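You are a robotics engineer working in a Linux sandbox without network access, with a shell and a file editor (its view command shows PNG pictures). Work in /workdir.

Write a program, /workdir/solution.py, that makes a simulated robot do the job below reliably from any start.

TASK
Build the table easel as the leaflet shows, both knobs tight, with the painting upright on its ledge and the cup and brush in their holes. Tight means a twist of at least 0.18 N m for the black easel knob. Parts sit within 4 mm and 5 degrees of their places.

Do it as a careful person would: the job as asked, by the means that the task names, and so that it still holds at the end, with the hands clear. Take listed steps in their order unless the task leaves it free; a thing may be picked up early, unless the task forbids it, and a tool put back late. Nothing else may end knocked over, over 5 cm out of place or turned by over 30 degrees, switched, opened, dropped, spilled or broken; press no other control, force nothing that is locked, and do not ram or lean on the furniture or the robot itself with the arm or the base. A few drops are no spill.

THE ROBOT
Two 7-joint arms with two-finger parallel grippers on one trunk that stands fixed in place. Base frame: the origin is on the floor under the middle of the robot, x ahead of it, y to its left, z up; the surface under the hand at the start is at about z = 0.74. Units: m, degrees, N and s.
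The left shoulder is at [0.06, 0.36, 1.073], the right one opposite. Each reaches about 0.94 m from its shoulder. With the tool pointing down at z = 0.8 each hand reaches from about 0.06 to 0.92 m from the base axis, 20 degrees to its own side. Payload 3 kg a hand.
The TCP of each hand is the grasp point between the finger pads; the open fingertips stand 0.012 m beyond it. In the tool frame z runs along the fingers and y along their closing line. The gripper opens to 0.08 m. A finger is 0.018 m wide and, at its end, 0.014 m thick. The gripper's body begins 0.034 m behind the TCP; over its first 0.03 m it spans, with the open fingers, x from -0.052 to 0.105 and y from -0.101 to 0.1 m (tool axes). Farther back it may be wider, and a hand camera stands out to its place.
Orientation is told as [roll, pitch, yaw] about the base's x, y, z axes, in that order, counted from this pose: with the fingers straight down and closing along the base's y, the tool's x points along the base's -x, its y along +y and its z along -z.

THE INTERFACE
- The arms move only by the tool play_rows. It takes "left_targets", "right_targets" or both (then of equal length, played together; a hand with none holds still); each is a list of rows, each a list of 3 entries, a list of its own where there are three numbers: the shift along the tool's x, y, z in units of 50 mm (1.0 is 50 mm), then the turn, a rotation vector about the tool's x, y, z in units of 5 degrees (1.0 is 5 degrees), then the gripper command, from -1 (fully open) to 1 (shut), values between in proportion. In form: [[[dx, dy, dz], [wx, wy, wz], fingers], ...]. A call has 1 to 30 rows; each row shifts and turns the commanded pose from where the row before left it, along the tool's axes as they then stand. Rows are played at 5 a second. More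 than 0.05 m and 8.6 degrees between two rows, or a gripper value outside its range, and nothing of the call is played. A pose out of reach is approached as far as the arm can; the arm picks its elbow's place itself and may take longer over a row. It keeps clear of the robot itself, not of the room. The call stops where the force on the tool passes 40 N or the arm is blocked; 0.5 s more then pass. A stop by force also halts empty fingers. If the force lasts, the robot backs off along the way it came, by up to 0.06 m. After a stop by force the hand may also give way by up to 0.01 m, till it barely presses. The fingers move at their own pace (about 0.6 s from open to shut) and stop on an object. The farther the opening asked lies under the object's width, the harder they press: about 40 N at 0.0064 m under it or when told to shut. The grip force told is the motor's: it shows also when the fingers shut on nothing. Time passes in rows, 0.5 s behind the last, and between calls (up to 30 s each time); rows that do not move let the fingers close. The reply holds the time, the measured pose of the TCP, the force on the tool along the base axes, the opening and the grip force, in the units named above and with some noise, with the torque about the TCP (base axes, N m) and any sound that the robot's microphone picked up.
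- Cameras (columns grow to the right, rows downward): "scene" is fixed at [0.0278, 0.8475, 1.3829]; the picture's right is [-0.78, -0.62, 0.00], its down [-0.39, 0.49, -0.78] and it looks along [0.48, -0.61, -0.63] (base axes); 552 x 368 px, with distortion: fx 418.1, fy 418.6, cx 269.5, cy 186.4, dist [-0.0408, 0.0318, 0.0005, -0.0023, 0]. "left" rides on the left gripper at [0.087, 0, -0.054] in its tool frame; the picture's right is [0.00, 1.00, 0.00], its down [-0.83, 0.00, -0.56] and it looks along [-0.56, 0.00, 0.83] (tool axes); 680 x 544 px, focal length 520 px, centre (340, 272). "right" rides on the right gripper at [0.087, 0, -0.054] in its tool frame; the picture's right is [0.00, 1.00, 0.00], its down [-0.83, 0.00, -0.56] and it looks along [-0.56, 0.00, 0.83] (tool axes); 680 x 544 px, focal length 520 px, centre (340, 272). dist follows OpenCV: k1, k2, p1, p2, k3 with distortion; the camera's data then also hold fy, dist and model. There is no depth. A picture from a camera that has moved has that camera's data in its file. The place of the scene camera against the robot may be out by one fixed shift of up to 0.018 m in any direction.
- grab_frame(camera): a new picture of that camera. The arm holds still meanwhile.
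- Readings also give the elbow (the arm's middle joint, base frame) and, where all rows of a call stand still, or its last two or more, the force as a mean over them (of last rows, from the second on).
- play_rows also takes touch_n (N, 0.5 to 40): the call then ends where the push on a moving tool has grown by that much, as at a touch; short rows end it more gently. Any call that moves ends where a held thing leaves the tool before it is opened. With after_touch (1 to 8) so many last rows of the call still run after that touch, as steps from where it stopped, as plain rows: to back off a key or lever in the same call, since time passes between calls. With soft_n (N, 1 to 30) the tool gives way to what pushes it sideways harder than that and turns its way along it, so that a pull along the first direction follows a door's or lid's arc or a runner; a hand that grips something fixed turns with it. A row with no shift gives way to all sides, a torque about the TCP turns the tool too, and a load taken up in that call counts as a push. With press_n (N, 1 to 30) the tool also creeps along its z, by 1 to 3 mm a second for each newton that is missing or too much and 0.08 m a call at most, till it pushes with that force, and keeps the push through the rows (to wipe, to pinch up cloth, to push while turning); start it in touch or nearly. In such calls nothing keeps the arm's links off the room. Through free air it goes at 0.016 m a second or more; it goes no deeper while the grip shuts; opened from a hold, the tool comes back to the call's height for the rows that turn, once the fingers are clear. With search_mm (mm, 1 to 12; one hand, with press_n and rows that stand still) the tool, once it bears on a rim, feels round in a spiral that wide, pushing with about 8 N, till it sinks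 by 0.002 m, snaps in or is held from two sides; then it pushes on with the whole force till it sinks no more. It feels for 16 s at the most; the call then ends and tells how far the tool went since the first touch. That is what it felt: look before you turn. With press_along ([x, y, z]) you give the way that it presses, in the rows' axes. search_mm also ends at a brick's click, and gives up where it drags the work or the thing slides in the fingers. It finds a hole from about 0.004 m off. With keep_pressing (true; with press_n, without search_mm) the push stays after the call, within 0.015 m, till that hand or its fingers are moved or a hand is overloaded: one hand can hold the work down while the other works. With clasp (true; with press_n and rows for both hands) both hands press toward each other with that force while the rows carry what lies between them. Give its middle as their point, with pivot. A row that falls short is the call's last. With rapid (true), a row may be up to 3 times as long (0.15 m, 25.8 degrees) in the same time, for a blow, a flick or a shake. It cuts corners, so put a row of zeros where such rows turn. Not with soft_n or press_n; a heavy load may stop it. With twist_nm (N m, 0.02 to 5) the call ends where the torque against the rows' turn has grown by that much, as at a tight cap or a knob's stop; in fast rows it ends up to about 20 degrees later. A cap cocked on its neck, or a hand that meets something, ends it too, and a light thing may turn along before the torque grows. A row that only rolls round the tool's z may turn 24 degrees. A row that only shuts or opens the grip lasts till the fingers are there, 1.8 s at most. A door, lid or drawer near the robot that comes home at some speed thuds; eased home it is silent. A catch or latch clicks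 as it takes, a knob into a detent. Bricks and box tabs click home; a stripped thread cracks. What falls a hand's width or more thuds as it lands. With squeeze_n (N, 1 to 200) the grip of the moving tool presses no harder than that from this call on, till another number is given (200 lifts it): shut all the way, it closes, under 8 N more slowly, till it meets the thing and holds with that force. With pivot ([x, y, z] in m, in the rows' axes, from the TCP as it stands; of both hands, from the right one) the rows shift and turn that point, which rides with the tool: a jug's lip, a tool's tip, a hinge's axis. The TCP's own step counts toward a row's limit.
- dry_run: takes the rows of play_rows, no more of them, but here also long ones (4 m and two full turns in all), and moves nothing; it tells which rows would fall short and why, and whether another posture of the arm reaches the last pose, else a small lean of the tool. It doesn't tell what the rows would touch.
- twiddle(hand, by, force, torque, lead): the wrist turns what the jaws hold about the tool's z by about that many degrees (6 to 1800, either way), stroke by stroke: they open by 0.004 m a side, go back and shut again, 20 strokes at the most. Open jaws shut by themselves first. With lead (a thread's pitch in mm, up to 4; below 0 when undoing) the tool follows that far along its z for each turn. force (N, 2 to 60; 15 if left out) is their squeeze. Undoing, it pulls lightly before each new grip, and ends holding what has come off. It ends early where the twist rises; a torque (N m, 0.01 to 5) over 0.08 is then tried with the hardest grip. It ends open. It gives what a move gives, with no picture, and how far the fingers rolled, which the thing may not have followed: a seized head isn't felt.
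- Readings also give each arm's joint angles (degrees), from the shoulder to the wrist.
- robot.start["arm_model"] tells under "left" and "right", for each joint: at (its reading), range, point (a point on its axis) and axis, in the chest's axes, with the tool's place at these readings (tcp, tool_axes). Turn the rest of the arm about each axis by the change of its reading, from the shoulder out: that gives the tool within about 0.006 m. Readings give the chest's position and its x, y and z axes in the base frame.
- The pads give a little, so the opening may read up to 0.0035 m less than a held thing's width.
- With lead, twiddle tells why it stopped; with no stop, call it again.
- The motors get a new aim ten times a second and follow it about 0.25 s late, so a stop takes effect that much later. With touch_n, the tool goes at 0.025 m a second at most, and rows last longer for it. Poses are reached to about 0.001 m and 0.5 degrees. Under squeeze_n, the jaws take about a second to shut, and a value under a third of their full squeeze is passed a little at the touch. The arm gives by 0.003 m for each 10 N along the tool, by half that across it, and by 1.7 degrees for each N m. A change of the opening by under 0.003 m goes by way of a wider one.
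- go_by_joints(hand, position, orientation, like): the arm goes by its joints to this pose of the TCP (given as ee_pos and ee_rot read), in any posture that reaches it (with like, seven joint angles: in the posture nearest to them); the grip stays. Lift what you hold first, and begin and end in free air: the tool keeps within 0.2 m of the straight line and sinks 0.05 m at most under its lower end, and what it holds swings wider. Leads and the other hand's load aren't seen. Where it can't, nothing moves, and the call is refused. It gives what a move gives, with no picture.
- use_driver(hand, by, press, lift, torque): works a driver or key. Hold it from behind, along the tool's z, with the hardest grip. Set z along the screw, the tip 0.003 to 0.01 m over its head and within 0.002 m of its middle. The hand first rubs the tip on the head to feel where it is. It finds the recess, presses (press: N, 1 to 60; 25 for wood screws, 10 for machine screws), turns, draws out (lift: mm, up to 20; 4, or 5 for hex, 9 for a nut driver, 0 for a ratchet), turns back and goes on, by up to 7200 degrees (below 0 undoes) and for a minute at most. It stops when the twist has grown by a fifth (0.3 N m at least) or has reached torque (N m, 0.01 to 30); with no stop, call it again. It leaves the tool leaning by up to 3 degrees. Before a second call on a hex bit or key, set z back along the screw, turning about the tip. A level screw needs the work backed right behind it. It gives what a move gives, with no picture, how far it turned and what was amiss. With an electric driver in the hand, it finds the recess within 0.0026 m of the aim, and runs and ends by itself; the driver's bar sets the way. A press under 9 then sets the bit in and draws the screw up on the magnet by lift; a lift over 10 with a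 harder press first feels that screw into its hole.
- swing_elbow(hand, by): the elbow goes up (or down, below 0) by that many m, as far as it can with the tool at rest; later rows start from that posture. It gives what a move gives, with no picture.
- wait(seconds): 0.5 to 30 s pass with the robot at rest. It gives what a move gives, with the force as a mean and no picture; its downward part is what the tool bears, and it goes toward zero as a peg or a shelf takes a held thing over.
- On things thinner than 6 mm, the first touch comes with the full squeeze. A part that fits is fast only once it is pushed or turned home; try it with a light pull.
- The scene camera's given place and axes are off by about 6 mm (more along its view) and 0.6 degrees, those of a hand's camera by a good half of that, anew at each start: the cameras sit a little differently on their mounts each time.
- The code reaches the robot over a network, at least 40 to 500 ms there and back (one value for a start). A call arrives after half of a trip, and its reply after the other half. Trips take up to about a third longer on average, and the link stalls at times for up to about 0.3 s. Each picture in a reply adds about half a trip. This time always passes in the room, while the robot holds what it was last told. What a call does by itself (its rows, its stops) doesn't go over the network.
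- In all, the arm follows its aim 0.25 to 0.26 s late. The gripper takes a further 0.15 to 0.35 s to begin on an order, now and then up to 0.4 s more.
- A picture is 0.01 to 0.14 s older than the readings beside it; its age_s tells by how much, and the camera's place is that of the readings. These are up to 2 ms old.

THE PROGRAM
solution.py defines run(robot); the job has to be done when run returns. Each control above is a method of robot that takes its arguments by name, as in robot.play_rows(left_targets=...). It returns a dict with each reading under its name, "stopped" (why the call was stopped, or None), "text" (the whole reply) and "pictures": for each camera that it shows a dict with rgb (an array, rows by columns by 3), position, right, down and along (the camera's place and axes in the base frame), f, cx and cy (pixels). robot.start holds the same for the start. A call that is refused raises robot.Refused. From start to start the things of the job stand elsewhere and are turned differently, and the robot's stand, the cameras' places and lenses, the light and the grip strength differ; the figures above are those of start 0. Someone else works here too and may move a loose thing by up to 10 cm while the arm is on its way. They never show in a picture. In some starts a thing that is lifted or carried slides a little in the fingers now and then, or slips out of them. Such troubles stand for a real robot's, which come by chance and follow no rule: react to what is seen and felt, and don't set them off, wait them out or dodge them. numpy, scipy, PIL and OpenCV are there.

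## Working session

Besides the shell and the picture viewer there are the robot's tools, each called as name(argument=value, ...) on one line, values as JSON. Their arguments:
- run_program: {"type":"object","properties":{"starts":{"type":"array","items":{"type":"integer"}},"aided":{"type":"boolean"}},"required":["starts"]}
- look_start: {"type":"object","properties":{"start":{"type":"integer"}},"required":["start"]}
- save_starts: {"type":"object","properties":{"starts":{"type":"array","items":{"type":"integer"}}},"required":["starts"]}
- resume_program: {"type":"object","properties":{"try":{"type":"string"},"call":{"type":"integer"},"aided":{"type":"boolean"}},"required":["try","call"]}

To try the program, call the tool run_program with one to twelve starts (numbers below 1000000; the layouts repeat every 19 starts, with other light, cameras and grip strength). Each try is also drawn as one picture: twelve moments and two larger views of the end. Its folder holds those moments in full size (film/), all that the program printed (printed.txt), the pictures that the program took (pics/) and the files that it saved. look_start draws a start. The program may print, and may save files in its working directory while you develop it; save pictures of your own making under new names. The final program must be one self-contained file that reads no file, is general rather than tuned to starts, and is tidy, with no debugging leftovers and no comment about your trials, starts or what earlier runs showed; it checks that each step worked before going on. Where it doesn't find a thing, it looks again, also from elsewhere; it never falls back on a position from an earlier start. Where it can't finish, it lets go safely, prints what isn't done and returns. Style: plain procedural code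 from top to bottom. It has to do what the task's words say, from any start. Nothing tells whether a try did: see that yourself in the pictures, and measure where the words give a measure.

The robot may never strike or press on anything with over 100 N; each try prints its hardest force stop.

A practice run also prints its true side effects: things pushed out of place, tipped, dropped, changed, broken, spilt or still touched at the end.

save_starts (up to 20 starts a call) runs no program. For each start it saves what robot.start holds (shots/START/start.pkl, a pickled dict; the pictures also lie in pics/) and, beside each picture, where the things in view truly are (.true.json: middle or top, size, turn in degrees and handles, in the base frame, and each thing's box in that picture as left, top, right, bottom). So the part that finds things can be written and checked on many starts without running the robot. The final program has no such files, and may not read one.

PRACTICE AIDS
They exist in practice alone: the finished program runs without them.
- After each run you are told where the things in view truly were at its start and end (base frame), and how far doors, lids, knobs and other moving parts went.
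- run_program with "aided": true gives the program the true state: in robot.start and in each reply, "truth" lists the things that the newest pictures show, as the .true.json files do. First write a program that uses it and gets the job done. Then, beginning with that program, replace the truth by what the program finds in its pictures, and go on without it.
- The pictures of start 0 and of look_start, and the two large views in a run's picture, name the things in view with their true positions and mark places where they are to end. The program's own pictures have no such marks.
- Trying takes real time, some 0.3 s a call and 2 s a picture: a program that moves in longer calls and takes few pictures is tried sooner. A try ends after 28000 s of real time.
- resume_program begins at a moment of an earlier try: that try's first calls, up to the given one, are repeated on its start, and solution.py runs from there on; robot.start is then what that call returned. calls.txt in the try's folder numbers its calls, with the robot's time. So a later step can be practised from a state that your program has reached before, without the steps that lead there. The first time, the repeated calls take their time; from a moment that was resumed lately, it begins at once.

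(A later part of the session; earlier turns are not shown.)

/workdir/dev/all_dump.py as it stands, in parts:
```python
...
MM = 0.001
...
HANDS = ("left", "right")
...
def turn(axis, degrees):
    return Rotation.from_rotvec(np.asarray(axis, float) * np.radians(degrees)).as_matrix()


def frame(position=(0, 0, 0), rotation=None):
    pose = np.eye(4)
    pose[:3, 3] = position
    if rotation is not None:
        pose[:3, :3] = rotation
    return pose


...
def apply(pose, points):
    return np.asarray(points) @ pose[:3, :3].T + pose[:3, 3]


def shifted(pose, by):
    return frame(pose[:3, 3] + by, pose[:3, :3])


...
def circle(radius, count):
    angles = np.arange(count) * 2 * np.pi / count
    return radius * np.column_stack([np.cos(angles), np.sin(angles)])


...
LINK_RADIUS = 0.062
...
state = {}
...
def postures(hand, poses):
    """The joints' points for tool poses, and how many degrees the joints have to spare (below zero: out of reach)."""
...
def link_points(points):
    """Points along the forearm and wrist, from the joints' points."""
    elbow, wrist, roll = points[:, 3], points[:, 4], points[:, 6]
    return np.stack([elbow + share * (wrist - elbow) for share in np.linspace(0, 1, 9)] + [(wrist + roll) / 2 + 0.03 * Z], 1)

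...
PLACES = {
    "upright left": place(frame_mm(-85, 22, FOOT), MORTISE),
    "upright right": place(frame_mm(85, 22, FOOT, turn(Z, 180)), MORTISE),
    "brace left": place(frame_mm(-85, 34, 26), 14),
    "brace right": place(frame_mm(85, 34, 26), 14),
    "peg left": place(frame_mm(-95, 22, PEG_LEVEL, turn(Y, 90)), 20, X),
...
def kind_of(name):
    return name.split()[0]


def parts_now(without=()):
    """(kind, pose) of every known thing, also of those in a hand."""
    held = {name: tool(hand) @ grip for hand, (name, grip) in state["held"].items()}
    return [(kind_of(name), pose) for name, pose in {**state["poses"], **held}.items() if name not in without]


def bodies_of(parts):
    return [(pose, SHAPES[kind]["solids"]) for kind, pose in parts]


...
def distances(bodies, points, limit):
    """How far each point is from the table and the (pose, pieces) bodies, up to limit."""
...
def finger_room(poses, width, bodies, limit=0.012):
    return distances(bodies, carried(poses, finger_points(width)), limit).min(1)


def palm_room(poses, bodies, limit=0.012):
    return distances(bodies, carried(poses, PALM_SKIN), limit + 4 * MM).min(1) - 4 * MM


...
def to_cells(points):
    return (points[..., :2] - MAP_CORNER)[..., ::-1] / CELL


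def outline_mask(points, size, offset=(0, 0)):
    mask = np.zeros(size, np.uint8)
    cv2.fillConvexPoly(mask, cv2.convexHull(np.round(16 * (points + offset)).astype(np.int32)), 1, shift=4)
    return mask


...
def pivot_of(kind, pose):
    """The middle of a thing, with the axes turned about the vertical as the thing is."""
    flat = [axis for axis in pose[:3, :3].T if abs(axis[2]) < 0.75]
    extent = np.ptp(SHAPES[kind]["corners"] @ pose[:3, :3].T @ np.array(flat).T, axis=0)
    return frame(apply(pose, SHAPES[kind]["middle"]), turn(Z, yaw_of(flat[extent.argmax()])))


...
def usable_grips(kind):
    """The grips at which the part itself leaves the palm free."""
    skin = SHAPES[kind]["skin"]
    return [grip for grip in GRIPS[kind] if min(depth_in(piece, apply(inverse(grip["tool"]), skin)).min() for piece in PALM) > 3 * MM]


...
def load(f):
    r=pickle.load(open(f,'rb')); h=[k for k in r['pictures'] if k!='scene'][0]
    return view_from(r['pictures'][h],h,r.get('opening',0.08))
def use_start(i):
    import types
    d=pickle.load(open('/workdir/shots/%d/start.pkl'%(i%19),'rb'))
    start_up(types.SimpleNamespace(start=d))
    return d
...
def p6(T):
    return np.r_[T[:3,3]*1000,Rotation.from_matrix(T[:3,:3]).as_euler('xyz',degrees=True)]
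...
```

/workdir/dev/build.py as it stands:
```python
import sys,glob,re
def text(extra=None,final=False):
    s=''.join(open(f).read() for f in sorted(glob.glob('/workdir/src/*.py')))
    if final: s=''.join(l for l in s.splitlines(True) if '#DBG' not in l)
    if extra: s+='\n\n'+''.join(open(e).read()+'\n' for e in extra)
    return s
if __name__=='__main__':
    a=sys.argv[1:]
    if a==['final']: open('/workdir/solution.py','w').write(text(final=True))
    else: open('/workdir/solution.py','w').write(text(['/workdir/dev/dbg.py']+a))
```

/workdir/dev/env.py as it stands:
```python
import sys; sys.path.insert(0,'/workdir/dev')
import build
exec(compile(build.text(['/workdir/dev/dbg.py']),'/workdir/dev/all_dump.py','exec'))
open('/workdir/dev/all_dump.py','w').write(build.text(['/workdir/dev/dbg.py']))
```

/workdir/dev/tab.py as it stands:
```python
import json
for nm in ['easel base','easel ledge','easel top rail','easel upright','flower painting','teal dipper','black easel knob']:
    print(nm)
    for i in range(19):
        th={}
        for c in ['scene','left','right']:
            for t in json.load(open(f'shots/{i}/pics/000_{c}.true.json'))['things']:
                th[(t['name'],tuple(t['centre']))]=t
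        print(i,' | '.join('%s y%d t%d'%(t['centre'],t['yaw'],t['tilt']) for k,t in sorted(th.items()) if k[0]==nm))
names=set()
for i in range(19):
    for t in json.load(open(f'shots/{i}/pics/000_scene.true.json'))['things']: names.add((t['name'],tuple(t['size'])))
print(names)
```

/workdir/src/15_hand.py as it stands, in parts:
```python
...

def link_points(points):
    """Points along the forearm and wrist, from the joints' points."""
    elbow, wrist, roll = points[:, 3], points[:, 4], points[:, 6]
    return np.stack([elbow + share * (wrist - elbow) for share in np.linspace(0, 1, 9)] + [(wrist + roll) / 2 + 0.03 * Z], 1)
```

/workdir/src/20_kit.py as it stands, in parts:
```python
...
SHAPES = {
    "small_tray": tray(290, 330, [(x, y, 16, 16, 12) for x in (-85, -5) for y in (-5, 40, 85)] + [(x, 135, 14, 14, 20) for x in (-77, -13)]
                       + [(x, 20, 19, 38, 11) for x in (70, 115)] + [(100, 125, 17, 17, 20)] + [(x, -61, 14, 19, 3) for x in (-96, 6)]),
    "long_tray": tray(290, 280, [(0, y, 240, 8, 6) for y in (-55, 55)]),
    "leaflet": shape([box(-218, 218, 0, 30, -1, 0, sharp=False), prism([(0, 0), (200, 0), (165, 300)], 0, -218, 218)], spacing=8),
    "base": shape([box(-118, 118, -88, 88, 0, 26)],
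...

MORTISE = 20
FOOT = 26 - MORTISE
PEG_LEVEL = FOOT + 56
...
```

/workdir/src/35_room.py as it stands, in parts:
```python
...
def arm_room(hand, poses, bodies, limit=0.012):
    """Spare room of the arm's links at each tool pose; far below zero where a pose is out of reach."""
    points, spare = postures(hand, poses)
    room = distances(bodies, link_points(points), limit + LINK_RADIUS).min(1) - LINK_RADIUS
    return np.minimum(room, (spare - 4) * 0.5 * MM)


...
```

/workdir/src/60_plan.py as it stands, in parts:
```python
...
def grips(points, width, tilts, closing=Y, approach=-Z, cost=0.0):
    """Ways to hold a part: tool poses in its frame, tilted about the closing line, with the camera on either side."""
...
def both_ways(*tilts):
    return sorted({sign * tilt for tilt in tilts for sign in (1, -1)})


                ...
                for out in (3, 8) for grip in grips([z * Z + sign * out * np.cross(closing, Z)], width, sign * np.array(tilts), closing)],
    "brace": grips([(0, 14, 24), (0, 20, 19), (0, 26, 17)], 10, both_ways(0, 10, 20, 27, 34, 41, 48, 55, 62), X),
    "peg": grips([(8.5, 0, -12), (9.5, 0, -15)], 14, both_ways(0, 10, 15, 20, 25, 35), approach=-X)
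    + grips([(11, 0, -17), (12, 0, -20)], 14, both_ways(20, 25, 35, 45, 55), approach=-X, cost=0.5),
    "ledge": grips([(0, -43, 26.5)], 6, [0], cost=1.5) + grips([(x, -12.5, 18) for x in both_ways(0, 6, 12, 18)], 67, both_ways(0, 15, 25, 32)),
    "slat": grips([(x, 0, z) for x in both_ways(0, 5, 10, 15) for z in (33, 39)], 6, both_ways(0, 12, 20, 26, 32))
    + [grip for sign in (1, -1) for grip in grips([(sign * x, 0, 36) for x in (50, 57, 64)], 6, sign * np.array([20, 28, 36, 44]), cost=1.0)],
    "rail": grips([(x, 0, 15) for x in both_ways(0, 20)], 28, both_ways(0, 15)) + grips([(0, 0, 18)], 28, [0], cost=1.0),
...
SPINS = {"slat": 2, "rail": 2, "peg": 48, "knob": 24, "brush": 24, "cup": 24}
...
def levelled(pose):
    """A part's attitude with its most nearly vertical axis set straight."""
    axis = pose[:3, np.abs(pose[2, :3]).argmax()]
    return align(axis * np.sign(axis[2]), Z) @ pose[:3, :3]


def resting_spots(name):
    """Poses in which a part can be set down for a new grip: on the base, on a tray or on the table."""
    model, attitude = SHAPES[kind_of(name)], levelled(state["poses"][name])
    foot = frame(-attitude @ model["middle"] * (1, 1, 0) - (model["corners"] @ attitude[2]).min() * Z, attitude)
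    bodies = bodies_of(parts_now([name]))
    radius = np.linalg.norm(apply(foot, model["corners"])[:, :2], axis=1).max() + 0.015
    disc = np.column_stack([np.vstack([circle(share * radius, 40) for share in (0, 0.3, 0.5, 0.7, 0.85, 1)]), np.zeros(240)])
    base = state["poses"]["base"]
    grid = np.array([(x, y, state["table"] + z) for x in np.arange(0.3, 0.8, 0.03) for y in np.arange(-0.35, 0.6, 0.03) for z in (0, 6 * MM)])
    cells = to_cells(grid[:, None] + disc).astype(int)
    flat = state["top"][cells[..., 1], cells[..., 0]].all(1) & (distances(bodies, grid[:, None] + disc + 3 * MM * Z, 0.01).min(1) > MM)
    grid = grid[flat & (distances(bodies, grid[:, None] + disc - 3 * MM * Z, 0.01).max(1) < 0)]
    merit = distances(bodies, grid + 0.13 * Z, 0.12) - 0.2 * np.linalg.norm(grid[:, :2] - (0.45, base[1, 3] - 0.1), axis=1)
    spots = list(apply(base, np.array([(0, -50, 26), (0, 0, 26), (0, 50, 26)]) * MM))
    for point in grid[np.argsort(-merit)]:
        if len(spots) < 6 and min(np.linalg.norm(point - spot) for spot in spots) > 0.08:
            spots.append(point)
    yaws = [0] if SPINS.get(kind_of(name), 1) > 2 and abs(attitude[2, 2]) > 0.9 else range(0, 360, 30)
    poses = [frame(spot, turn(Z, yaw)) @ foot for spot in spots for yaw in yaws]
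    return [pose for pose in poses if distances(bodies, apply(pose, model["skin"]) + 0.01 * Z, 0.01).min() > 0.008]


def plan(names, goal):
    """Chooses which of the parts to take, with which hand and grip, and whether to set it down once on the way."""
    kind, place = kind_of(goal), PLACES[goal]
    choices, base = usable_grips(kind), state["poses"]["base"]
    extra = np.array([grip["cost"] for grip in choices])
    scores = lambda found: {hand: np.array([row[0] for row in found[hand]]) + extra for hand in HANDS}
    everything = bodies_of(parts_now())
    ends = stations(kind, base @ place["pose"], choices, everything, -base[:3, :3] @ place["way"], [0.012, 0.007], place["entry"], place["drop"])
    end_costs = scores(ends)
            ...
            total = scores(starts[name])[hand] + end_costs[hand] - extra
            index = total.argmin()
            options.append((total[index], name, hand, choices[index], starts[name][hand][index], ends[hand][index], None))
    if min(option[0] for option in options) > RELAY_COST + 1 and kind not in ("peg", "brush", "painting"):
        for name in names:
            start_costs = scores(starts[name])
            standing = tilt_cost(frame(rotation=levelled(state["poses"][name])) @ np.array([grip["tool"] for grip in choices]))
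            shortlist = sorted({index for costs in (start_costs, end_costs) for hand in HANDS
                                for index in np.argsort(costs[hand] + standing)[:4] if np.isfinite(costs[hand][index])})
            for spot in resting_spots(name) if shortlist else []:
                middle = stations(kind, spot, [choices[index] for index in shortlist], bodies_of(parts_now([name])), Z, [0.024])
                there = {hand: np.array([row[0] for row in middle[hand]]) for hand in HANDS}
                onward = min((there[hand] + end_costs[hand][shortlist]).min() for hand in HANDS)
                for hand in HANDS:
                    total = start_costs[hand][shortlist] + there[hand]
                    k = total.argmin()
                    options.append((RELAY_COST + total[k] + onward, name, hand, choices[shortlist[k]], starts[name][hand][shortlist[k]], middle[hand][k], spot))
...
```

View /workdir/start0/pics/000_scene.png

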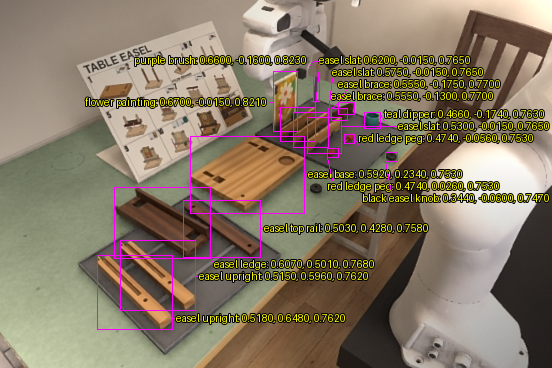

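```bash
cd /workdir && python3 dev/tab.py | head -60; ls runs/005_start0 runs/007_start0; cat dev/tv.py
```

```text
easel base
0 [0.592, 0.234, 0.753] y-89 t0
1 [0.559, 0.178, 0.753] y1 t0
2 [0.452, 0.136, 0.753] y-5 t0
3 [0.548, 0.237, 0.753] y-84 t0
4 [0.58, 0.14, 0.753] y-92 t0
5 [0.533, 0.145, 0.753] y25 t0
6 [0.495, 0.131, 0.753] y-87 t0
7 [0.656, 0.13, 0.753] y-84 t0
8 [0.489, 0.207, 0.753] y5 t0
9 [0.592, 0.148, 0.753] y-94 t0
10 [0.389, 0.031, 0.753] y-85 t0
11 [0.49, 0.095, 0.753] y-90 t0
12 [0.539, 0.189, 0.753] y-97 t0
13 [0.639, 0.198, 0.753] y173 t0
14 [0.63, 0.162, 0.753] y2 t0
15 [0.642, 0.14, 0.753] y-104 t0
16 [0.535, 0.18, 0.753] y2 t0
17 [0.531, 0.146, 0.753] y-18 t0
18 [0.63, 0.248, 0.753] y162 t0
easel ledge
0 [0.607, 0.501, 0.768] y-178 t1
1 [0.615, 0.477, 0.769] y178 t0
2 [0.425, 0.423, 0.769] y-180 t0
3 [0.425, 0.754, 0.762] y164 t3
4 [0.546, 0.375, 0.769] y36 t1
5 [0.542, 0.428, 0.769] y-175 t0
6 [0.453, 0.415, 0.769] y-173 t0
7 [0.583, 0.424, 0.769] y8 t0
8 [0.447, 0.512, 0.769] y168 t1
9 [0.376, 0.134, 0.757] y-96 t0
10 [0.51, 0.326, 0.769] y-169 t0
11 [0.477, 0.373, 0.769] y-177 t0
12 [0.476, 0.426, 0.769] y34 t0
13 [0.576, 0.465, 0.769] y-179 t0
14 [0.619, 0.426, 0.769] y-174 t0
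15 [0.532, 0.417, 0.769] y-13 t0
16 [0.494, 0.468, 0.769] y-167 t0
17 [0.504, 0.425, 0.769] y178 t0
18 [0.54, 0.516, 0.769] y-7 t0
easel top rail
0 [0.503, 0.428, 0.758] y-3 t0
1 [0.634, 0.337, 0.751] y-2 t25
2 [0.343, 0.335, 0.757] y167 t1
3 [0.452, 0.437, 0.758] y2 t0
4 [0.442, 0.15, 0.746] y-95 t0
5 [0.6, 0.347, 0.758] y3 t0
6 [0.463, 0.325, 0.758] y7 t0
7 [0.551, 0.328, 0.758] y2 t0
8 [0.512, 0.428, 0.758] y-3 t0
9 [0.657, 0.384, 0.756] y128 t1
10 [0.612, 0.042, 0.746] y-62 t0
11 [0.482, 0.282, 0.758] y3 t0
12 [0.368, 0.177, 0.746] y-112 t0
13 [0.606, 0.383, 0.758] y-2 t0
14 [0.629, 0.336, 0.758] y6 t0
15 [0.575, 0.332, 0.758] y0 t0
16 [0.514, 0.38, 0.758] y13 t0
17 [0.427, 0.342, 0.758] y6 t1
18 [0.548, 0.436, 0.758] y-2 t0
runs/005_start0:
base_l.pkl
base_l.png
base_obl.pkl
base_obl.png
base_r.pkl
base_r.png
base_top.pkl
base_top.png
brace_side.pkl
brace_side.png
brace_top.pkl
brace_top.png
calls.txt
cup.pkl
cup.png
film
film.png
knob.pkl
knob.png
ledge_end.pkl
ledge_end.png
ledge_end2.pkl
ledge_end2.png
ledge_top.pkl
ledge_top.png
paint.pkl
paint.png
peg_obl.pkl
peg_obl.png
peg_top.pkl
peg_top.png
pics
printed.txt
solution.py
tray_top.pkl
tray_top.png
up_a.pkl
up_a.png
up_b.pkl
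up_b.png
up_end.pkl
up_end.png
up_side.pkl
up_side.png
up_top.pkl
up_top.png

runs/007_start0:
cal_left_0.pkl
cal_left_0.png
cal_left_1.pkl
cal_left_1.png
cal_left_2.pkl
cal_left_2.png
cal_left_3.pkl
cal_left_3.png
cal_left_4.pkl
cal_left_4.png
cal_left_5.pkl
cal_left_5.png
cal_left_6.pkl
cal_left_6.png
cal_right_10.pkl
cal_right_10.png
cal_right_11.pkl
cal_right_11.png
cal_right_7.pkl
cal_right_7.png
cal_right_8.pkl
cal_right_8.png
cal_right_9.pkl
cal_right_9.png
calls.txt
film
film.png
pics
printed.txt
solution.py
import sys,pickle,cv2,numpy as np
out,cols,scale=sys.argv[1],int(sys.argv[2]),float(sys.argv[3])
ims=[]
for f in sys.argv[4:]:
    d=pickle.load(open(f,'rb')); im=np.ascontiguousarray(d['rgb'][::-1,::-1,::-1]); im=cv2.resize(im,None,fx=scale,fy=scale,interpolation=cv2.INTER_AREA if scale<1 else cv2.INTER_CUBIC)
    cv2.putText(im,f.split('/')[-1][:-4],(3,14),0,0.5,(0,255,255),1); ims.append(im)
while len(ims)%cols: ims.append(ims[0]*0)
cv2.imwrite(out,np.vstack([np.hstack(ims[i:i+cols]) for i in range(0,len(ims),cols)]))
```

```bash
cd /workdir/dev && export OMP_NUM_THREADS=1 OPENBLAS_NUM_THREADS=1 && cat > t_x.py <<'E'
from env import *
use_start(14); state['poses'],_,state['top']=pickle.load(open('found14.pkl','rb'))
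P=state['poses']
for h in HANDS: print(h,state['arm'][h]['range'].tolist()); print(state['arm'][h]['point']); print(state['arm'][h]['axis']); print(state['arm'][h]['at']); print(p6(state['arm'][h]['tool']))
for g in list(PLACES)[:6]:
    P[g]=P['base']@PLACES[g]['pose']
pose=P['base']@PLACES['ledge placed']['pose']
bodies=bodies_of(parts_now(['ledge']))
for g in usable_grips('ledge')[:6]:
    T=np.array([shifted(pose@g['tool'],Z*z) for z in (0,0.04,0.17)])
    pts,sp=postures('left',T)
    print(p6(T[0]),sp,palm_room(T,bodies)*1000,finger_room(T,g['width']+0.007,bodies)*1000,(distances(bodies,link_points(pts),0.1)-LINK_RADIUS)[0]*1000)
E
python3 t_x.py
```

```text
left [[-164.0, 164.0], [-99.0, 99.0], [-164.0, 164.0], [6.0, 174.0], [-164.0, 164.0], [-33.0, 179.0], [-209.0, 119.0]]
[[0.06 0.36 1.07]
 [0.06 0.36 1.07]
 [0.01 0.37 1.39]
 [0.09 0.35 1.4 ]
 [0.45 0.28 1.25]
 [0.45 0.28 1.25]
 [0.53 0.26 1.15]]
[[ 0.    0.   -1.  ]
 [ 0.12  0.99  0.  ]
 [ 0.16 -0.02 -0.99]
 [ 0.21  0.98  0.01]
 [-0.81  0.16  0.56]
 [ 0.2   0.98  0.  ]
 [ 0.    0.    1.  ]]
[  7.02  -9.17   5.01 133.     0.96  56.14  11.44]
[ 533.2   258.   1045.6   180.     -0.01 -179.99]
right [[-164.0, 164.0], [-99.0, 99.0], [-164.0, 164.0], [6.0, 174.0], [-164.0, 164.0], [-33.0, 179.0], [-209.0, 119.0]]
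[[ 0.06 -0.36  1.07]
 [ 0.06 -0.36  1.07]
 [ 0.08 -0.36  1.39]
 [ 0.16 -0.34  1.38]
 [ 0.51 -0.25  1.22]
 [ 0.51 -0.25  1.22]
 [ 0.59 -0.23  1.11]]
[[ 0.    0.    1.  ]
 [-0.15  0.99  0.  ]
 [ 0.06  0.01  1.  ]
 [-0.24  0.97  0.01]
 [ 0.78  0.2  -0.59]
 [-0.25  0.97  0.  ]
 [ 0.    0.   -1.  ]]
[  8.77   3.64   5.25 122.72  -0.41  53.65  14.25]
[ 592.3 -227.7 1015.   180.     0.   180. ]
[ 631.28  141.39  836.    179.96   -0.02 -177.88] [60.52 60.33 64.67] [10.    9.97 12.  ] [12. 12. 12.] [38.   38.   38.   38.   38.   38.   38.   38.   17.49 -6.  ]
[ 631.28  141.39  836.   -179.96    0.02    2.12] [56.23 55.67 54.02] [10.    9.97 12.  ] [12. 12. 12.] [38.   38.   38.   38.   38.   38.   38.   38.   17.49 -6.  ]
[ 612.16  171.21  827.53  179.95   24.98 -177.9 ] [32.19 39.48 40.89] [-9.56 -8.4  12.  ] [12. 12. 12.] [ 38.    38.    38.    38.    38.    38.    38.    38.    20.35 -35.21]
[ 612.16  171.21  827.53 -179.95  -24.98    2.1 ] [32.19 39.49 40.89] [-11.12 -11.14  12.  ] [12. 12. 12.] [ 38.    38.    38.    38.    38.    38.    38.    38.    20.34 -35.21]
[ 612.16  171.21  827.53  179.95   14.98 -177.89] [45.48 44.69 46.45] [-10.77 -10.56  12.  ] [12. 12. 12.] [ 38.    38.    38.    38.    38.    38.    38.    28.64   1.51 -28.29]
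[ 612.16  171.21  827.53 -179.95  -14.98    2.11] [45.48 44.69 46.46] [-10.85 -10.87  12.  ] [12. 12. 12.] [ 38.    38.    38.    38.    38.    38.    38.    28.63   1.5  -28.28]
```

```bash
cd /workdir && python3 - <<'E'
import re
def sub(f,a,b,n=1):
    s=open(f).read(); assert a in s,(f,a); open(f,'w').write(s.replace(a,b) if n==0 else s.replace(a,b,n))
sub('src/15_hand.py','''def link_points(points):
    """Points along the forearm and wrist, from the joints' points."""
    elbow, wrist, roll = points[:, 3], points[:, 4], points[:, 6]
    return np.stack([elbow + share * (wrist - elbow) for share in np.linspace(0, 1, 9)] + [(wrist + roll) / 2 + 0.03 * Z], 1)
''','''def link_points(points, poses):
    """Points along the forearm and wrist, from the joints' points and the tool's poses."""
    elbow, wrist, roll = points[:, 3], points[:, 4], poses[:, :3, 3] - 0.21 * poses[:, :3, 2]
    return np.stack([elbow + share * (wrist - elbow) for share in np.linspace(0, 1, 9)] + [(wrist + roll) / 2], 1)
''')
sub('src/35_room.py','link_points(points), limit','link_points(points, poses), limit')
E
cd dev && export OMP_NUM_THREADS=1 OPENBLAS_NUM_THREADS=1 && (python3 t_plan.py 14 1 2 3 4 5 > o1.txt & python3 t_plan.py 7 8 10 13 18 0 > o2.txt; wait); cat o1.txt o2.txt
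```

```text
start 14 [630. 162.   2.]
  upright r  FAIL ends {'left': (0.5), 'right': (0.5)}[{'left': (0.0), 'right': inf}]
  brace lef  | 4.8 r 0@[ 0 14 24] w10 pick 0.0/t0 put 0.0/t0 | 2.8 l 0@[ 0 26 17] w10 pick 1.3/t55 put 1.5/t55
  brace rig  | 4.8 r 1@[ 0 14 24] w10 pick 0.0/t1 put 0.0/t0 | 2.8 l 1@[ 0 26 17] w10 pick 1.3/t55 put 1.5/t55
  peg right  | 5.9 l 1@[ 12   0 -20] w14 pick 2.7/t25 put 2.7/t38
  slat low   | 3.5 r 0@[-15   0  39] w6 pick 0.2/t20 put 3.3/t20 drop36
  slat midd  | 6.6 r 2@[64  0 36] w6 pick 0.6/t28 put 5.0/t28 drop54
  slat high  | 5.0 l 1@[64  0 36] w6 pick 0.8/t28 put 3.2/t28 drop12
  45 s
start 1 [560. 179.   1.]
  upright r  FAIL ends {'left': (0.5), 'right': (0.5)}[{'left': (0.0), 'right': inf}]
  brace lef  | 4.2 l 1@[ 0 14 24] w10 pick 0.1/t10 put 0.0/t10 | 2.1 l 1@[ 0 26 17] w10 pick 0.5/t34 put 1.5/t34
  brace rig  | 4.6 r 0@[ 0 14 24] w10 pick 0.0/t0 put 0.0/t0 | 2.6 l 0@[ 0 26 17] w10 pick 1.0/t34 put 1.5/t34
  slat low   | 3.5 l 0@[-15   0  39] w6 pick 0.2/t20 put 3.3/t20 drop36
  slat midd  | 6.6 l 1@[64  0 36] w6 pick 0.6/t28 put 5.0/t28 drop54
  slat high  | 4.9 l 2@[64  0 36] w6 pick 0.7/t28 put 3.2/t28 drop12
  rail plac  FAIL ends {'left': (0.0), 'right': (0.0)}[{'left': inf, 'right': inf}]
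  knob righ  | 5.6 l 0@[ 0  0 17] w27 pick 2.3/t22 put 0.2/t20 | 0.0 l 0@[ 0  0 15] w27 pick 0.0/t0 put 0.0/t0
  43 s
start 2 [451. 138.  -5.]
  upright r  | 6.5 l 0@[  8   0 105] w24 pick 0.7/t0 put 2.2/t0 | 1.6 r 0@[  8   0 178] w24 pick 0.6/t40 put 1.0/t50
  brace lef  | 5.2 l 0@[ 0 14 24] w10 pick 0.0/t0 put 0.0/t0 | 3.2 l 0@[ 0 26 17] w10 pick 1.3/t55 put 2.0/t55
  brace rig  | 4.7 l 1@[ 0 14 24] w10 pick 0.0/t0 put 0.0/t0 | 2.7 l 1@[ 0 26 17] w10 pick 1.2/t34 put 1.5/t34
  slat low   | 3.5 l 2@[-15   0  39] w6 pick 0.2/t20 put 3.3/t20 drop36
  slat midd  | 4.2 r 0@[64  0 36] w6 pick 0.6/t28 put 0.3/t28 | 0.3 r 0@[-15   0  39] w6 pick 0.2/t20 put 0.2/t20
  slat high  | 4.0 r 1@[64  0 36] w6 pick 0.5/t36 put 0.5/t36 | 0.0 r 1@[-15   0  33] w6 pick 0.0/t0 put 0.0/t0
  knob righ  | 4.8 r 0@[ 0  0 17] w27 pick 1.5/t22 put 0.2/t20 | 0.0 l 0@[ 0  0 15] w27 pick 0.0/t0 put 0.0/t0
  66 s
start 3 [546. 237. -84.]
  upright l  | 3.7 l 1@[  8   0 178] w24 pick 2.3/t30 put 1.4/t60
  upright r  | 3.6 l 0@[  8   0 105] w24 pick 0.0/t1 put 0.0/t0 | 1.6 l 0@[  8   0 178] w24 pick 0.9/t48 put 0.7/t42
  brace lef  FAIL ends {'left': inf, 'right': inf}[{'left': (0.0), 'right': (0.0)}, {'left': (0.0), 'right': (0.0)}]
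  brace rig  FAIL ends {'left': inf, 'right': inf}[{'left': (0.0), 'right': (0.0)}]
  peg right  | 5.0 l 0@[ 12   0 -20] w14 pick 3.0/t20 put 1.5/t30
  slat low   | 3.5 l 0@[-15   0  39] w6 pick 0.2/t20 put 3.3/t20 drop36
  slat midd  | 7.4 r 1@[64  0 36] w6 pick 1.9/t20 put 4.4/t20 drop54
  slat high  FAIL ends {'left': (0.0), 'right': (0.1)}[{'left': inf, 'right': inf}]
  45 s
start 4 [581. 141. -92.]
  upright r  | 3.6 l 0@[  8   0 105] w24 pick 0.0/t0 put 0.0/t0 | 1.6 l 0@[  8   0 178] w24 pick 0.9/t48 put 0.7/t42
  brace lef  | 6.5 r 0@[ 0 14 24] w10 pick 0.0/t0 put 0.0/t0 | 4.5 l 0@[ 0 26 17] w10 pick 1.3/t34 put 3.3/t34
  brace rig  | 5.7 r 1@[ 0 14 24] w10 pick 0.0/t0 put 0.0/t0 | 3.7 l 1@[ 0 26 17] w10 pick 1.3/t34 put 2.4/t34
  peg right  | 3.8 l 0@[ 12   0 -20] w14 pick 2.7/t25 put 0.6/t38
  ledge pla  | 3.6 l e@[-12 -12  18] w67 pick 0.0/t2 put 0.0/t0 | 1.6 r e@[  0 -43  26] w6 pick 0.0/t0 put 0.1/t0
  slat low   | 3.5 l 0@[-15   0  39] w6 pick 0.2/t20 put 3.3/t20 drop36
  slat midd  | 7.5 r 1@[64  0 36] w6 pick 2.1/t20 put 4.4/t20 drop54
  slat high  | 5.8 r 2@[64  0 36] w6 pick 2.6/t20 put 2.2/t20 drop12
  41 s
start 5 [533. 145.  25.]
  upright r  | 3.6 l 1@[  8   0 105] w24 pick 0.0/t0 put 0.0/t0 | 1.6 l 1@[  8   0 178] w24 pick 0.6/t40 put 1.0/t50
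  brace lef  | 4.7 r 0@[ 0 20 19] w10 pick 0.0/t0 put 0.0/t0 | 2.7 l 0@[ 0 26 17] w10 pick 1.1/t34 put 1.6/t34
  brace rig  | 4.2 l 1@[ 0 14 24] w10 pick 0.0/t1 put 0.0/t0 | 2.2 l 1@[ 0 26 17] w10 pick 0.7/t34 put 1.5/t34
  slat low   | 3.5 r 0@[-15   0  39] w6 pick 0.2/t20 put 3.3/t20 drop36
  slat midd  | 4.2 r 2@[64  0 36] w6 pick 0.6/t28 put 0.3/t28 | 0.3 r 2@[-15   0  39] w6 pick 0.2/t20 put 0.2/t20
  slat high  | 4.0 r 1@[64  0 36] w6 pick 0.5/t36 put 0.5/t36 | 0.0 r 1@[-15   0  33] w6 pick 0.0/t0 put 0.0/t0
  46 s
start 7 [656. 131. -84.]
  upright l  | 3.9 l 0@[  8   0 105] w24 pick 0.3/t0 put 0.0/t0 | 1.6 r 0@[  8   0 178] w24 pick 0.9/t48 put 0.7/t42
  upright r  | 3.6 l 1@[  8   0 105] w24 pick 0.0/t0 put 0.0/t0 | 1.6 l 1@[  3   0 178] w24 pick 0.9/t48 put 0.7/t42
  brace lef  FAIL ends {'left': inf, 'right': inf}[{'left': (0.7), 'right': (0.0)}, {'left': (0.2), 'right': (0.0)}]
  brace rig  FAIL ends {'left': inf, 'right': inf}[{'left': (0.2), 'right': (0.0)}]
  peg right  | 5.1 r 0@[ 11   0 -17] w14 pick 2.1/t20 put 2.4/t30
  slat low   | 3.5 l 0@[-15   0  39] w6 pick 0.2/t20 put 3.3/t20 drop36
  slat midd  | 7.5 r 1@[64  0 36] w6 pick 2.0/t20 put 4.4/t20 drop54
  slat high  | 5.7 r 2@[64  0 36] w6 pick 2.5/t20 put 2.2/t20 drop12
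  knob righ  FAIL ends {'left': (0.0), 'right': (0.0)}[{'left': inf, 'right': inf}]
  51 s
start 8 [488. 205.   5.]
  upright r  | 5.0 l 0@[  8   0 178] w24 pick 0.4/t30 put 0.4/t30 | 2.3 r 0@[  8   0 178] w24 pick 1.3/t40 put 1.0/t50
  brace lef  | 4.9 l 0@[ 0 20 19] w10 pick 0.0/t10 put 0.2/t10 | 2.7 l 0@[ 0 26 17] w10 pick 0.5/t34 put 2.2/t34
  brace rig  | 4.2 l 1@[ 0 20 19] w10 pick 0.0/t10 put 0.2/t10 | 2.0 l 1@[ 0 26 17] w10 pick 0.5/t34 put 1.5/t34
  slat low   | 3.5 l 0@[-15   0  39] w6 pick 0.2/t20 put 3.3/t20 drop36
  slat midd  | 4.3 r 2@[64  0 36] w6 pick 0.6/t28 put 0.3/t28 | 0.3 r 2@[-15   0  39] w6 pick 0.2/t20 put 0.2/t20
  slat high  | 4.2 l 1@[64  0 36] w6 pick 0.9/t28 put 0.3/t28 | 0.0 l 1@[-15   0  33] w6 pick 0.0/t0 put 0.0/t0
  knob righ  | 7.0 l 0@[ 0  0 17] w27 pick 2.8/t30 put 1.1/t35 | 0.1 l 0@[ 0  0 15] w27 pick 0.1/t0 put 0.0/t0
  57 s
start 10 [389.  32. -85.]
  upright r  | 3.7 l 0@[  8   0 105] w24 pick 0.1/t0 put 0.0/t0 | 1.6 l 0@[  8   0 178] w24 pick 0.6/t40 put 1.0/t50
  brace lef  | 4.0 r 0@[ 0 26 17] w10 pick 0.0/t0 put 0.0/t0 | 2.0 l 0@[ 0 26 17] w10 pick 0.5/t34 put 1.5/t34
  brace rig  | 4.0 r 1@[ 0 26 17] w10 pick 0.0/t0 put 0.0/t0 | 4.7 l 1@[ 0 20 19] w10 pick 2.8/t41 put 1.8/t41
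  peg right  FAIL ends {'left': (0.6), 'right': (0.8)}[{'left': (3.4), 'right': (0.7)}]
  slat low   | 3.5 r 0@[-15   0  39] w6 pick 0.2/t20 put 3.3/t20 drop36
  slat midd  | 6.3 l 2@[-64   0  36] w6 pick 2.8/t20 put 0.2/t20 | 0.3 l 2@[-15   0  39] w6 pick 0.2/t20 put 0.2/t20
  slat high  | 5.2 r 1@[64  0 36] w6 pick 2.0/t20 put 2.2/t20 drop12
  46 s
start 13 [638. 198. 173.]
  upright l  | 3.9 l 1@[  8   0 105] w24 pick 0.3/t0 put 0.0/t0 | 1.6 r 1@[  8   0 178] w24 pick 0.9/t48 put 0.7/t42
  upright r  | 4.4 l 0@[  8   0 178] w24 pick 0.5/t30 put 0.4/t30 | 1.6 l 0@[  8   0 178] w24 pick 0.9/t48 put 0.7/t42
  brace lef  FAIL ends {'left': inf, 'right': inf}[{'left': (0.1), 'right': (0.0)}, {'left': (0.0), 'right': (0.0)}]
  brace rig  | 4.0 l 1@[ 0 14 24] w10 pick 0.0/t0 put 0.0/t0 | 2.0 r 1@[ 0 26 17] w10 pick 0.5/t34 put 1.5/t34
  peg left   | 7.3 l 0@[ 10   0 -15] w14 pick 3.0/t20 put 4.3/t30
  slat low   | 3.5 r 0@[-15   0  39] w6 pick 0.2/t20 put 3.3/t20 drop36
  slat midd  | 6.1 r 1@[64  0 36] w6 pick 0.7/t20 put 4.4/t20 drop54
  slat high  | 5.9 r 2@[64  0 36] w6 pick 2.7/t20 put 2.2/t20 drop12
  38 s
start 18 [632. 248. 162.]
  upright l  | 3.9 l 0@[  8   0 105] w24 pick 0.2/t1 put 0.0/t0 | 1.7 l 0@[  3   0 178] w24 pick 1.2/t55 put 0.5/t35
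  brace lef  | 6.0 l 1@[ 0 14 24] w10 pick 0.0/t1 put 0.0/t0 | 4.0 l 1@[ 0 20 19] w10 pick 1.2/t55 put 2.8/t55
  brace rig  | 4.5 r 0@[ 0 14 24] w10 pick 0.0/t1 put 0.0/t0 | 2.5 r 0@[ 0 26 17] w10 pick 1.0/t34 put 1.5/t34
  peg left   | 4.0 l 0@[ 12   0 -20] w14 pick 1.3/t20 put 2.2/t30
  slat low   | 3.5 l 0@[-15   0  39] w6 pick 0.2/t20 put 3.3/t20 drop36
  slat midd  | 6.9 l 1@[64  0 36] w6 pick 0.9/t28 put 5.0/t28 drop54
  slat high  | 5.2 l 2@[64  0 36] w6 pick 1.0/t28 put 3.2/t28 drop12
  43 s
start 0 [593. 235. -89.]
  upright l  | 3.8 l 1@[  8   0 105] w24 pick 0.2/t0 put 0.0/t0 | 1.6 r 1@[  8   0 178] w24 pick 0.6/t40 put 1.0/t50
  brace lef  | 5.3 r 0@[ 0 14 24] w10 pick 0.0/t0 put 0.0/t0 | 3.3 l 0@[ 0 26 17] w10 pick 0.5/t34 put 2.9/t34
  brace rig  | 8.2 r 1@[ 0 14 24] w10 pick 0.0/t1 put 0.0/t0 | 6.2 l 1@[ 0 14 24] w10 pick 1.2/t41 put 5.0/t41
  slat low   | 3.5 l 0@[-15   0  39] w6 pick 0.2/t20 put 3.3/t20 drop36
  slat midd  | 5.8 l 1@[64  0 36] w6 pick 2.3/t20 put 0.2/t20 | 0.3 l 1@[-15   0  39] w6 pick 0.2/t20 put 0.2/t20
  slat high  | 5.8 l 2@[64  0 36] w6 pick 2.6/t20 put 0.2/t20 | 0.0 l 2@[-15   0  33] w6 pick 0.0/t0 put 0.0/t0
  50 s
```

```bash
cd /workdir
grep -i -h -E "stop|touch" runs/006_start0/printed.txt | cut -c1-420 | head -12; head -5 runs/009_start0/calls.txt; sed -n 1,30p runs/009_start0/texts.txt | cut -c1-250
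```

```text
dict_keys(['stopped', 'text', 'clock', 'left_ee_pos', 'left_ee_rot', 'left_wrist_force', 'left_mean force', 'left_wrist_torque', 'left_grip_width', 'left_gripper_force', 'left_joint angles', 'left_elbow', 'right_ee_pos', 'right_ee_rot', 'right_wrist_force', 'right_mean force', 'right_wrist_torque', 'right_grip_width', 'right_gripper_force', 'right_joint angles', 'right_elbow', "left joints allow a turn about the tool
{'stopped': None, 'text': 'left hand would fall short: row 1 (row 1: the arm is stretched; short by 0.216 m and 0.0 degrees; no clear posture reaches the last pose from here)', 'left hand would fall short': 'row 1 (row 1: the arm is stretched; short by 0.216 m and 0.0 degrees; no clear posture reaches the last pose from here)', 'pictures': {}}
STOP stopped in row 7 (left hand): the force on the tool passed its limit at 40 N (the readings are from after the stop); the commanded pose is now the measured one
0 stopped in row 7 (left hand): the force on the tool passed its limit at 40 N (the readings are from after the stop); the commanded pose is now the measured one [0.4513, 0.8297, 0.7521] [-0.3, -0.2, -0.3] [0.0, -0.7, 0.8] [-0.06, 0.02, 0.0] [-35.9, 42.1, -13.8, 110.3, 19.4, 29.9, -63.4]
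STOP stopped in row 6 (left hand): the force on the tool changed by as much as was asked; the commanded pose now lies on the row's line, as far along as the tool got
30 stopped in row 6 (left hand): the force on the tool changed by as much as was asked; the commanded pose now lies on the row's line, as far along as the tool got [0.4216, 0.8303, 0.7549] [-0.3, 29.8, 0.0] [0.8, -0.6, -0.5] [0.0, 0.02, 0.01] [-26.2, 49.9, -23.5, 97.0, -3.2, 57.6, -43.0]
STOP stopped in row 6 (left hand): the force on the tool changed by as much as was asked; the commanded pose now lies on the row's line, as far along as the tool got
45 stopped in row 6 (left hand): the force on the tool changed by as much as was asked; the commanded pose now lies on the row's line, as far along as the tool got [0.4022, 0.8288, 0.755] [0.1, 45.5, -0.1] [0.1, -0.8, 0.9] [-0.02, 0.0, 0.01] [-24.0, 56.3, -25.1, 88.8, -10.4, 72.2, -39.0]
STOP stopped in row 6 (left hand): the force on the tool changed by as much as was asked; the commanded pose now lies on the row's line, as far along as the tool got
55 stopped in row 6 (left hand): the force on the tool changed by as much as was asked; the commanded pose now lies on the row's line, as far along as the tool got [0.4007, 0.8304, 0.7566] [-0.2, 54.8, 0.1] [0.3, -0.2, 0.0] [0.01, -0.02, 0.0] [-23.9, 62.2, -25.3, 80.0, -13.2, 83.2, -38.3]
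STOP stopped in row 3 (left hand): the force on the tool changed by as much as was asked; the commanded pose now lies on the row's line, as far along as the tool got
65 stopped in row 3 (left hand): the force on the tool changed by as much as was asked; the commanded pose now lies on the row's line, as far along as the tool got [0.3893, 0.8308, 0.7678] [0.2, 64.8, 0.3] [0.2, 1.2, 0.5] [-0.01, -0.08, -0.04] [-23.3, 66.5, -26.1, 74.2, -17.1, 92.9, -38.5]
1 1.4 s play_rows
2 2.6 s play_rows
3 4.5 s play_rows
4 10.5 s play_rows
5 10.5 s grab_frame
## 1
clock: 1.4
left_ee_pos: [0.4515, 0.272, 1.2016]
left_ee_rot: [0.0, -0.1, 0.1]
left_wrist_force: [0.9, -0.5, -0.5]
left_wrist_torque: [-0.03, 0.03, -0.02]
left_grip_width: 0.0799
left_gripper_force: 0.2
left_joint angles: [5.1, -28.9, 6.0, 128.1, 2.9, 80.6, 9.9]
left_elbow: [-0.0195, 0.3606, 1.3896]
right_ee_pos: [0.5742, -0.2372, 1.0765]
right_ee_rot: [0.0, 0.0, 0.0]
right_wrist_force: [1.4, 0.2, 0.4]
right_wrist_torque: [0.0, 0.0, 0.0]
right_grip_width: 0.08
right_gripper_force: 0.2
right_joint angles: [8.4, -3.5, 4.9, 121.8, 0.3, 61.7, 13.2]
right_elbow: [0.1221, -0.344, 1.394]
left joints allow a turn about the tool's z of: [280.0, -170.0]
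chest position: [0.0001, -0.0, 1.073]
chest axes: [[1.0, 0.0, -0.0001], [0.0, 1.0, 0.0], [0.0001, 0.0, 1.0]]
## 2
clock: 2.6
left_ee_pos: [0.4517, 0.2718, 1.2024]
left_ee_rot: [0.0, 0.0, 0.0]
left_wrist_force: [-0.5, 0.2, 1.4]
left_wrist_torque: [0.0, 0.02, 0.03]
left_grip_width: 0.0799
left_gripper_force: 0.1
left_joint angles: [5.1, -28.8, 6.0, 127.9, 2.9, 80.8, 10.0]
```

```bash
cd /workdir && python3 - <<'E'
def sub(f,a,b,n=1):
    s=open(f).read(); assert a in s,(f,a); open(f,'w').write(s.replace(a,b) if n==0 else s.replace(a,b,n))
f='src/60_plan.py'
s=open(f).read()
i,j=s.index('def resting_spots'),s.index('def plan(')
s=s[:i]+'''def ground_heights(name):
    """A map of the heights on which a part could rest; endless where it may not."""
    heights = np.where(state["top"] > 0, state["table"], np.inf)
    base = state["poses"]["base"]
    for kind, pose in parts_now([name]):
        for piece in SHAPES[kind]["solids"]:
            corners = apply(pose, piece["corners"])
            covered = outline_mask(to_cells(corners), heights.shape) > 0
            heights[covered] = np.maximum(heights[covered], corners[:, 2].max() if kind == "base" or "tray" in kind else np.inf)
    for x, y, radius in HOLES:
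        heights[outline_mask(to_cells(apply(base, np.column_stack([circle(radius, 12) + (x, y), np.zeros(12)]) * MM)), heights.shape) > 0] -= 0.01
    return heights


def resting_spots(name):
    """Poses in which a part can be set down for a new grip: on the base, on a tray or on the table."""
    model, attitude = SHAPES[kind_of(name)], levelled(state["poses"][name])
    foot = frame(-attitude @ model["middle"] * (1, 1, 0) - (model["corners"] @ attitude[2]).min() * Z, attitude)
    axes = pivot_of(kind_of(name), foot)[:3, :3]
    skin = apply(foot, model["skin"]) @ axes
    sole = skin[skin[:, 2] < 0.5 * MM]
    half = np.maximum(np.abs(sole[:, :2]).max(0), 3 * MM)
    span = [np.linspace(-reach, reach, int(reach / 0.002) + 2) for reach in np.abs(skin[:, :2]).max(0) + 0.008]
    patch = np.array(list(itertools.product(*span, [0])))
    quarters = [(patch[:, :2] * signs > 0.4 * half).all(1) & (np.abs(patch[:, :2]) <= half + 2 * MM).all(1)
                for signs in itertools.product((-1, 1), repeat=2)]
    grid = np.array([(x, y, 0) for x in np.arange(0.32, 0.78, 0.02) for y in np.arange(-0.35, 0.65, 0.02)])
    heights, bodies = ground_heights(name), bodies_of(parts_now([name]))
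    yaws = [0] if SPINS.get(kind_of(name), 1) > 2 and abs(attitude[2, 2]) > 0.9 else range(0, 360, 30)
    levels = []
    for yaw in yaws:
        cells = np.round(to_cells(grid[:, None] + patch @ (turn(Z, yaw) @ axes).T)).astype(int)
        under = heights[cells[..., 1], cells[..., 0]]
        touching = under >= under.max(1, keepdims=True) - 0.5 * MM
        steady = np.all([touching[:, quarter].any(1) for quarter in quarters], axis=0) if half[0] > 0.09 else touching.all(1)
        levels.append(np.where(steady, under.max(1), np.inf))
    levels = np.array(levels).T
    merit = distances(bodies, grid + (state["table"] + 0.13) * Z, 0.12) + 0.04 * np.isfinite(levels).mean(1)
    merit -= 0.2 * np.linalg.norm(grid[:, :2] - (0.45, state["poses"]["base"][1, 3] - 0.05), axis=1)
    chosen, spots = [], []
    for index in np.argsort(-merit):
        if len(spots) < 60 and np.isfinite(levels[index]).any() and all(np.linalg.norm(grid[index] - grid[k]) > 0.07 for k in chosen):
            chosen.append(index)
            spots += [frame(grid[index] + level * Z, turn(Z, yaw)) @ foot for yaw, level in zip(yaws, levels[index]) if np.isfinite(level)]
    return spots


'''+s[j:]
open(f,'w').write(s)
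sub(f,'''    "brace": grips([(0, 14, 24), (0, 20, 19), (0, 26, 17)], 10, both_ways(0, 10, 20, 27, 34, 41, 48, 55, 62), X),''',
'''    "brace": grips([(0, 14, 24), (0, 20, 19), (0, 26, 17)], 10, both_ways(0, 10, 20, 27, 34, 41, 48, 55, 62), X)
    + grips([(0, 33, 17)], 10, [-24, -29, -34], X, cost=0.2) + grips([(0, 40, 16.5)], 10, [-17, -21, -25], X, cost=0.6)
    + grips([(0, 46, 16)], 10, [-11, -15], X, cost=1.5),''')
sub(f,'''for x in (50, 57, 64)], 6, sign * np.array([20, 28, 36, 44]), cost=1.0)]''','''for x in (50, 57, 64, 71)], 6, sign * np.array([13, 20, 28, 36]), cost=1.0)]''')
sub(f,'[:4] if np','[:6] if np')
sub('src/20_kit.py','MORTISE = 20\n','HOLES = [(-85, 22, 17), (85, 22, 17), (-85, 57, 17), (85, 57, 17), (-95, -62, 6), (80, -58, 23)]\nMORTISE = 20\n')
E
cd dev && export OMP_NUM_THREADS=1 OPENBLAS_NUM_THREADS=1 && (python3 t_plan.py 14 3 0 > o1.txt & python3 t_plan.py 7 13 10 > o2.txt; wait); cat o1.txt o2.txt | grep -v 'slat low'
```

```text
start 14 [630. 162.   2.]
  upright r  | 5.0 l 0@[  8   0 105] w24 pick 0.0/t0 put 0.0/t0 | 3.0 l 0@[  8   0 178] w24 pick 1.8/t48 put 1.2/t42
  brace lef  | 3.6 r 0@[ 0 14 24] w10 pick 0.0/t0 put 0.0/t0 | 1.6 l 0@[ 0 33 17] w10 pick 0.3/t29 put 1.1/t29
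  brace rig  | 3.6 r 1@[ 0 14 24] w10 pick 0.0/t1 put 0.0/t0 | 1.6 l 1@[ 0 33 17] w10 pick 0.3/t29 put 1.1/t29
  peg right  | 5.9 l 1@[ 12   0 -20] w14 pick 2.7/t25 put 2.7/t38
  slat midd  | 3.9 r 1@[71  0 36] w6 pick 0.4/t20 put 0.2/t20 | 0.3 l 1@[-15   0  39] w6 pick 0.2/t20 put 0.2/t20
  slat high  | 3.6 l 2@[71  0 36] w6 pick 0.4/t20 put 0.2/t20 | 0.0 l 2@[-15   0  33] w6 pick 0.0/t0 put 0.0/t0
  82 s
start 3 [546. 237. -84.]
  upright l  | 3.7 l 1@[  8   0 178] w24 pick 2.3/t30 put 1.4/t60
  upright r  | 3.6 l 0@[  3   0 105] w24 pick 0.0/t1 put 0.0/t0 | 1.6 l 0@[  8   0 178] w24 pick 0.9/t48 put 0.7/t42
  brace lef  FAIL ends {'left': inf, 'right': inf}[{'left': (0.0), 'right': (0.0)}, {'left': (0.0), 'right': (0.0)}]
  brace rig  FAIL ends {'left': inf, 'right': inf}[{'left': (0.0), 'right': (0.0)}]
  peg right  | 5.0 l 0@[ 12   0 -20] w14 pick 3.0/t20 put 1.5/t30
  slat midd  | 5.2 r 1@[71  0 36] w6 pick 1.7/t13 put 0.2/t13 | 0.3 l 1@[-15   0  39] w6 pick 0.2/t20 put 0.2/t20
  slat high  | 5.2 r 2@[71  0 36] w6 pick 2.1/t13 put 0.1/t13 | 0.0 l 2@[-15   0  33] w6 pick 0.0/t0 put 0.0/t0
  78 s
start 0 [593. 235. -89.]
  upright l  | 3.8 l 1@[  8   0 105] w24 pick 0.2/t0 put 0.0/t0 | 1.6 r 1@[  8   0 178] w24 pick 0.6/t40 put 1.0/t50
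  brace lef  | 5.3 r 0@[ 0 14 24] w10 pick 0.0/t0 put 0.0/t0 | 3.3 l 0@[ 0 26 17] w10 pick 0.5/t34 put 2.9/t34
  brace rig  | 7.8 r 1@[ 0 14 24] w10 pick 0.0/t1 put 0.0/t0 | 5.8 l 1@[ 0 14 24] w10 pick 0.8/t41 put 5.0/t41
  slat midd  | 4.8 r 1@[71  0 36] w6 pick 1.2/t20 put 0.2/t20 | 0.3 l 1@[-15   0  39] w6 pick 0.2/t20 put 0.2/t20
  slat high  | 5.4 r 2@[71  0 36] w6 pick 2.3/t13 put 0.1/t13 | 0.0 l 2@[-15   0  33] w6 pick 0.0/t0 put 0.0/t0
  97 s
start 7 [656. 131. -84.]
  upright l  | 3.9 l 0@[  8   0 105] w24 pick 0.3/t0 put 0.0/t0 | 1.6 r 0@[  8   0 178] w24 pick 0.9/t48 put 0.7/t42
  upright r  | 3.6 l 1@[  8   0 105] w24 pick 0.0/t0 put 0.0/t0 | 1.6 l 1@[  8   0 178] w24 pick 0.9/t48 put 0.7/t42
  brace lef  FAIL ends {'left': inf, 'right': inf}[{'left': (0.7), 'right': (0.0)}, {'left': (0.2), 'right': (0.0)}]
  brace rig  FAIL ends {'left': inf, 'right': inf}[{'left': (0.2), 'right': (0.0)}]
  peg right  | 5.1 r 0@[ 11   0 -17] w14 pick 2.1/t20 put 2.4/t30
  slat midd  | 4.7 r 1@[-71   0  36] w6 pick 1.2/t20 put 0.2/t20 | 0.3 l 1@[-15   0  39] w6 pick 0.2/t20 put 0.2/t20
  slat high  | 5.4 r 2@[71  0 36] w6 pick 2.3/t13 put 0.1/t13 | 0.0 l 2@[-15   0  33] w6 pick 0.0/t0 put 0.0/t0
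  knob righ  FAIL ends {'left': (0.0), 'right': (0.0)}[{'left': inf, 'right': inf}]
  87 s
start 13 [638. 198. 173.]
  upright l  | 3.9 l 1@[  8   0 105] w24 pick 0.3/t0 put 0.0/t0 | 1.6 r 1@[  8   0 178] w24 pick 0.9/t48 put 0.7/t42
  upright r  | 3.6 l 0@[  8   0 105] w24 pick 0.0/t1 put 0.0/t0 | 1.6 l 0@[  3   0 178] w24 pick 0.9/t48 put 0.7/t42
  brace lef  FAIL ends {'left': inf, 'right': inf}[{'left': (0.1), 'right': (0.0)}, {'left': (0.0), 'right': (0.0)}]
  brace rig  | 3.7 r 1@[ 0 14 24] w10 pick 0.0/t0 put 0.0/t0 | 1.7 r 1@[ 0 33 17] w10 pick 0.4/t29 put 1.1/t29
  peg left   | 7.3 l 0@[ 10   0 -15] w14 pick 3.0/t20 put 4.3/t30
  slat midd  | 3.9 r 1@[71  0 36] w6 pick 0.5/t13 put 0.1/t13 | 0.3 l 1@[-15   0  39] w6 pick 0.2/t20 put 0.2/t20
  slat high  | 3.7 r 2@[71  0 36] w6 pick 0.7/t13 put 0.1/t13 | 0.0 l 2@[-15   0  33] w6 pick 0.0/t0 put 0.0/t0
  82 s
start 10 [389.  32. -85.]
  upright r  | 3.7 l 0@[  8   0 105] w24 pick 0.1/t0 put 0.0/t0 | 1.6 l 0@[  8   0 178] w24 pick 0.9/t48 put 0.7/t42
  brace lef  | 3.5 r 0@[ 0 20 19] w10 pick 0.0/t10 put 0.0/t10 | 1.4 l 0@[ 0 33 17] w10 pick 0.5/t34 put 0.8/t34
  brace rig  | 3.5 r 1@[ 0 20 19] w10 pick 0.0/t10 put 0.0/t10 | 1.4 l 1@[ 0 33 17] w10 pick 0.5/t34 put 0.8/t34
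  peg right  FAIL ends {'left': (0.6), 'right': (0.8)}[{'left': (3.4), 'right': (0.7)}]
  slat midd  | 3.9 r 2@[-71   0  36] w6 pick 0.5/t20 put 0.2/t20 | 0.3 l 2@[-15   0  39] w6 pick 0.2/t20 put 0.2/t20
  slat high  | 3.8 r 1@[71  0 36] w6 pick 0.6/t20 put 0.2/t20 | 0.0 r 1@[-15   0  33] w6 pick 0.0/t0 put 0.0/t0
  82 s
```

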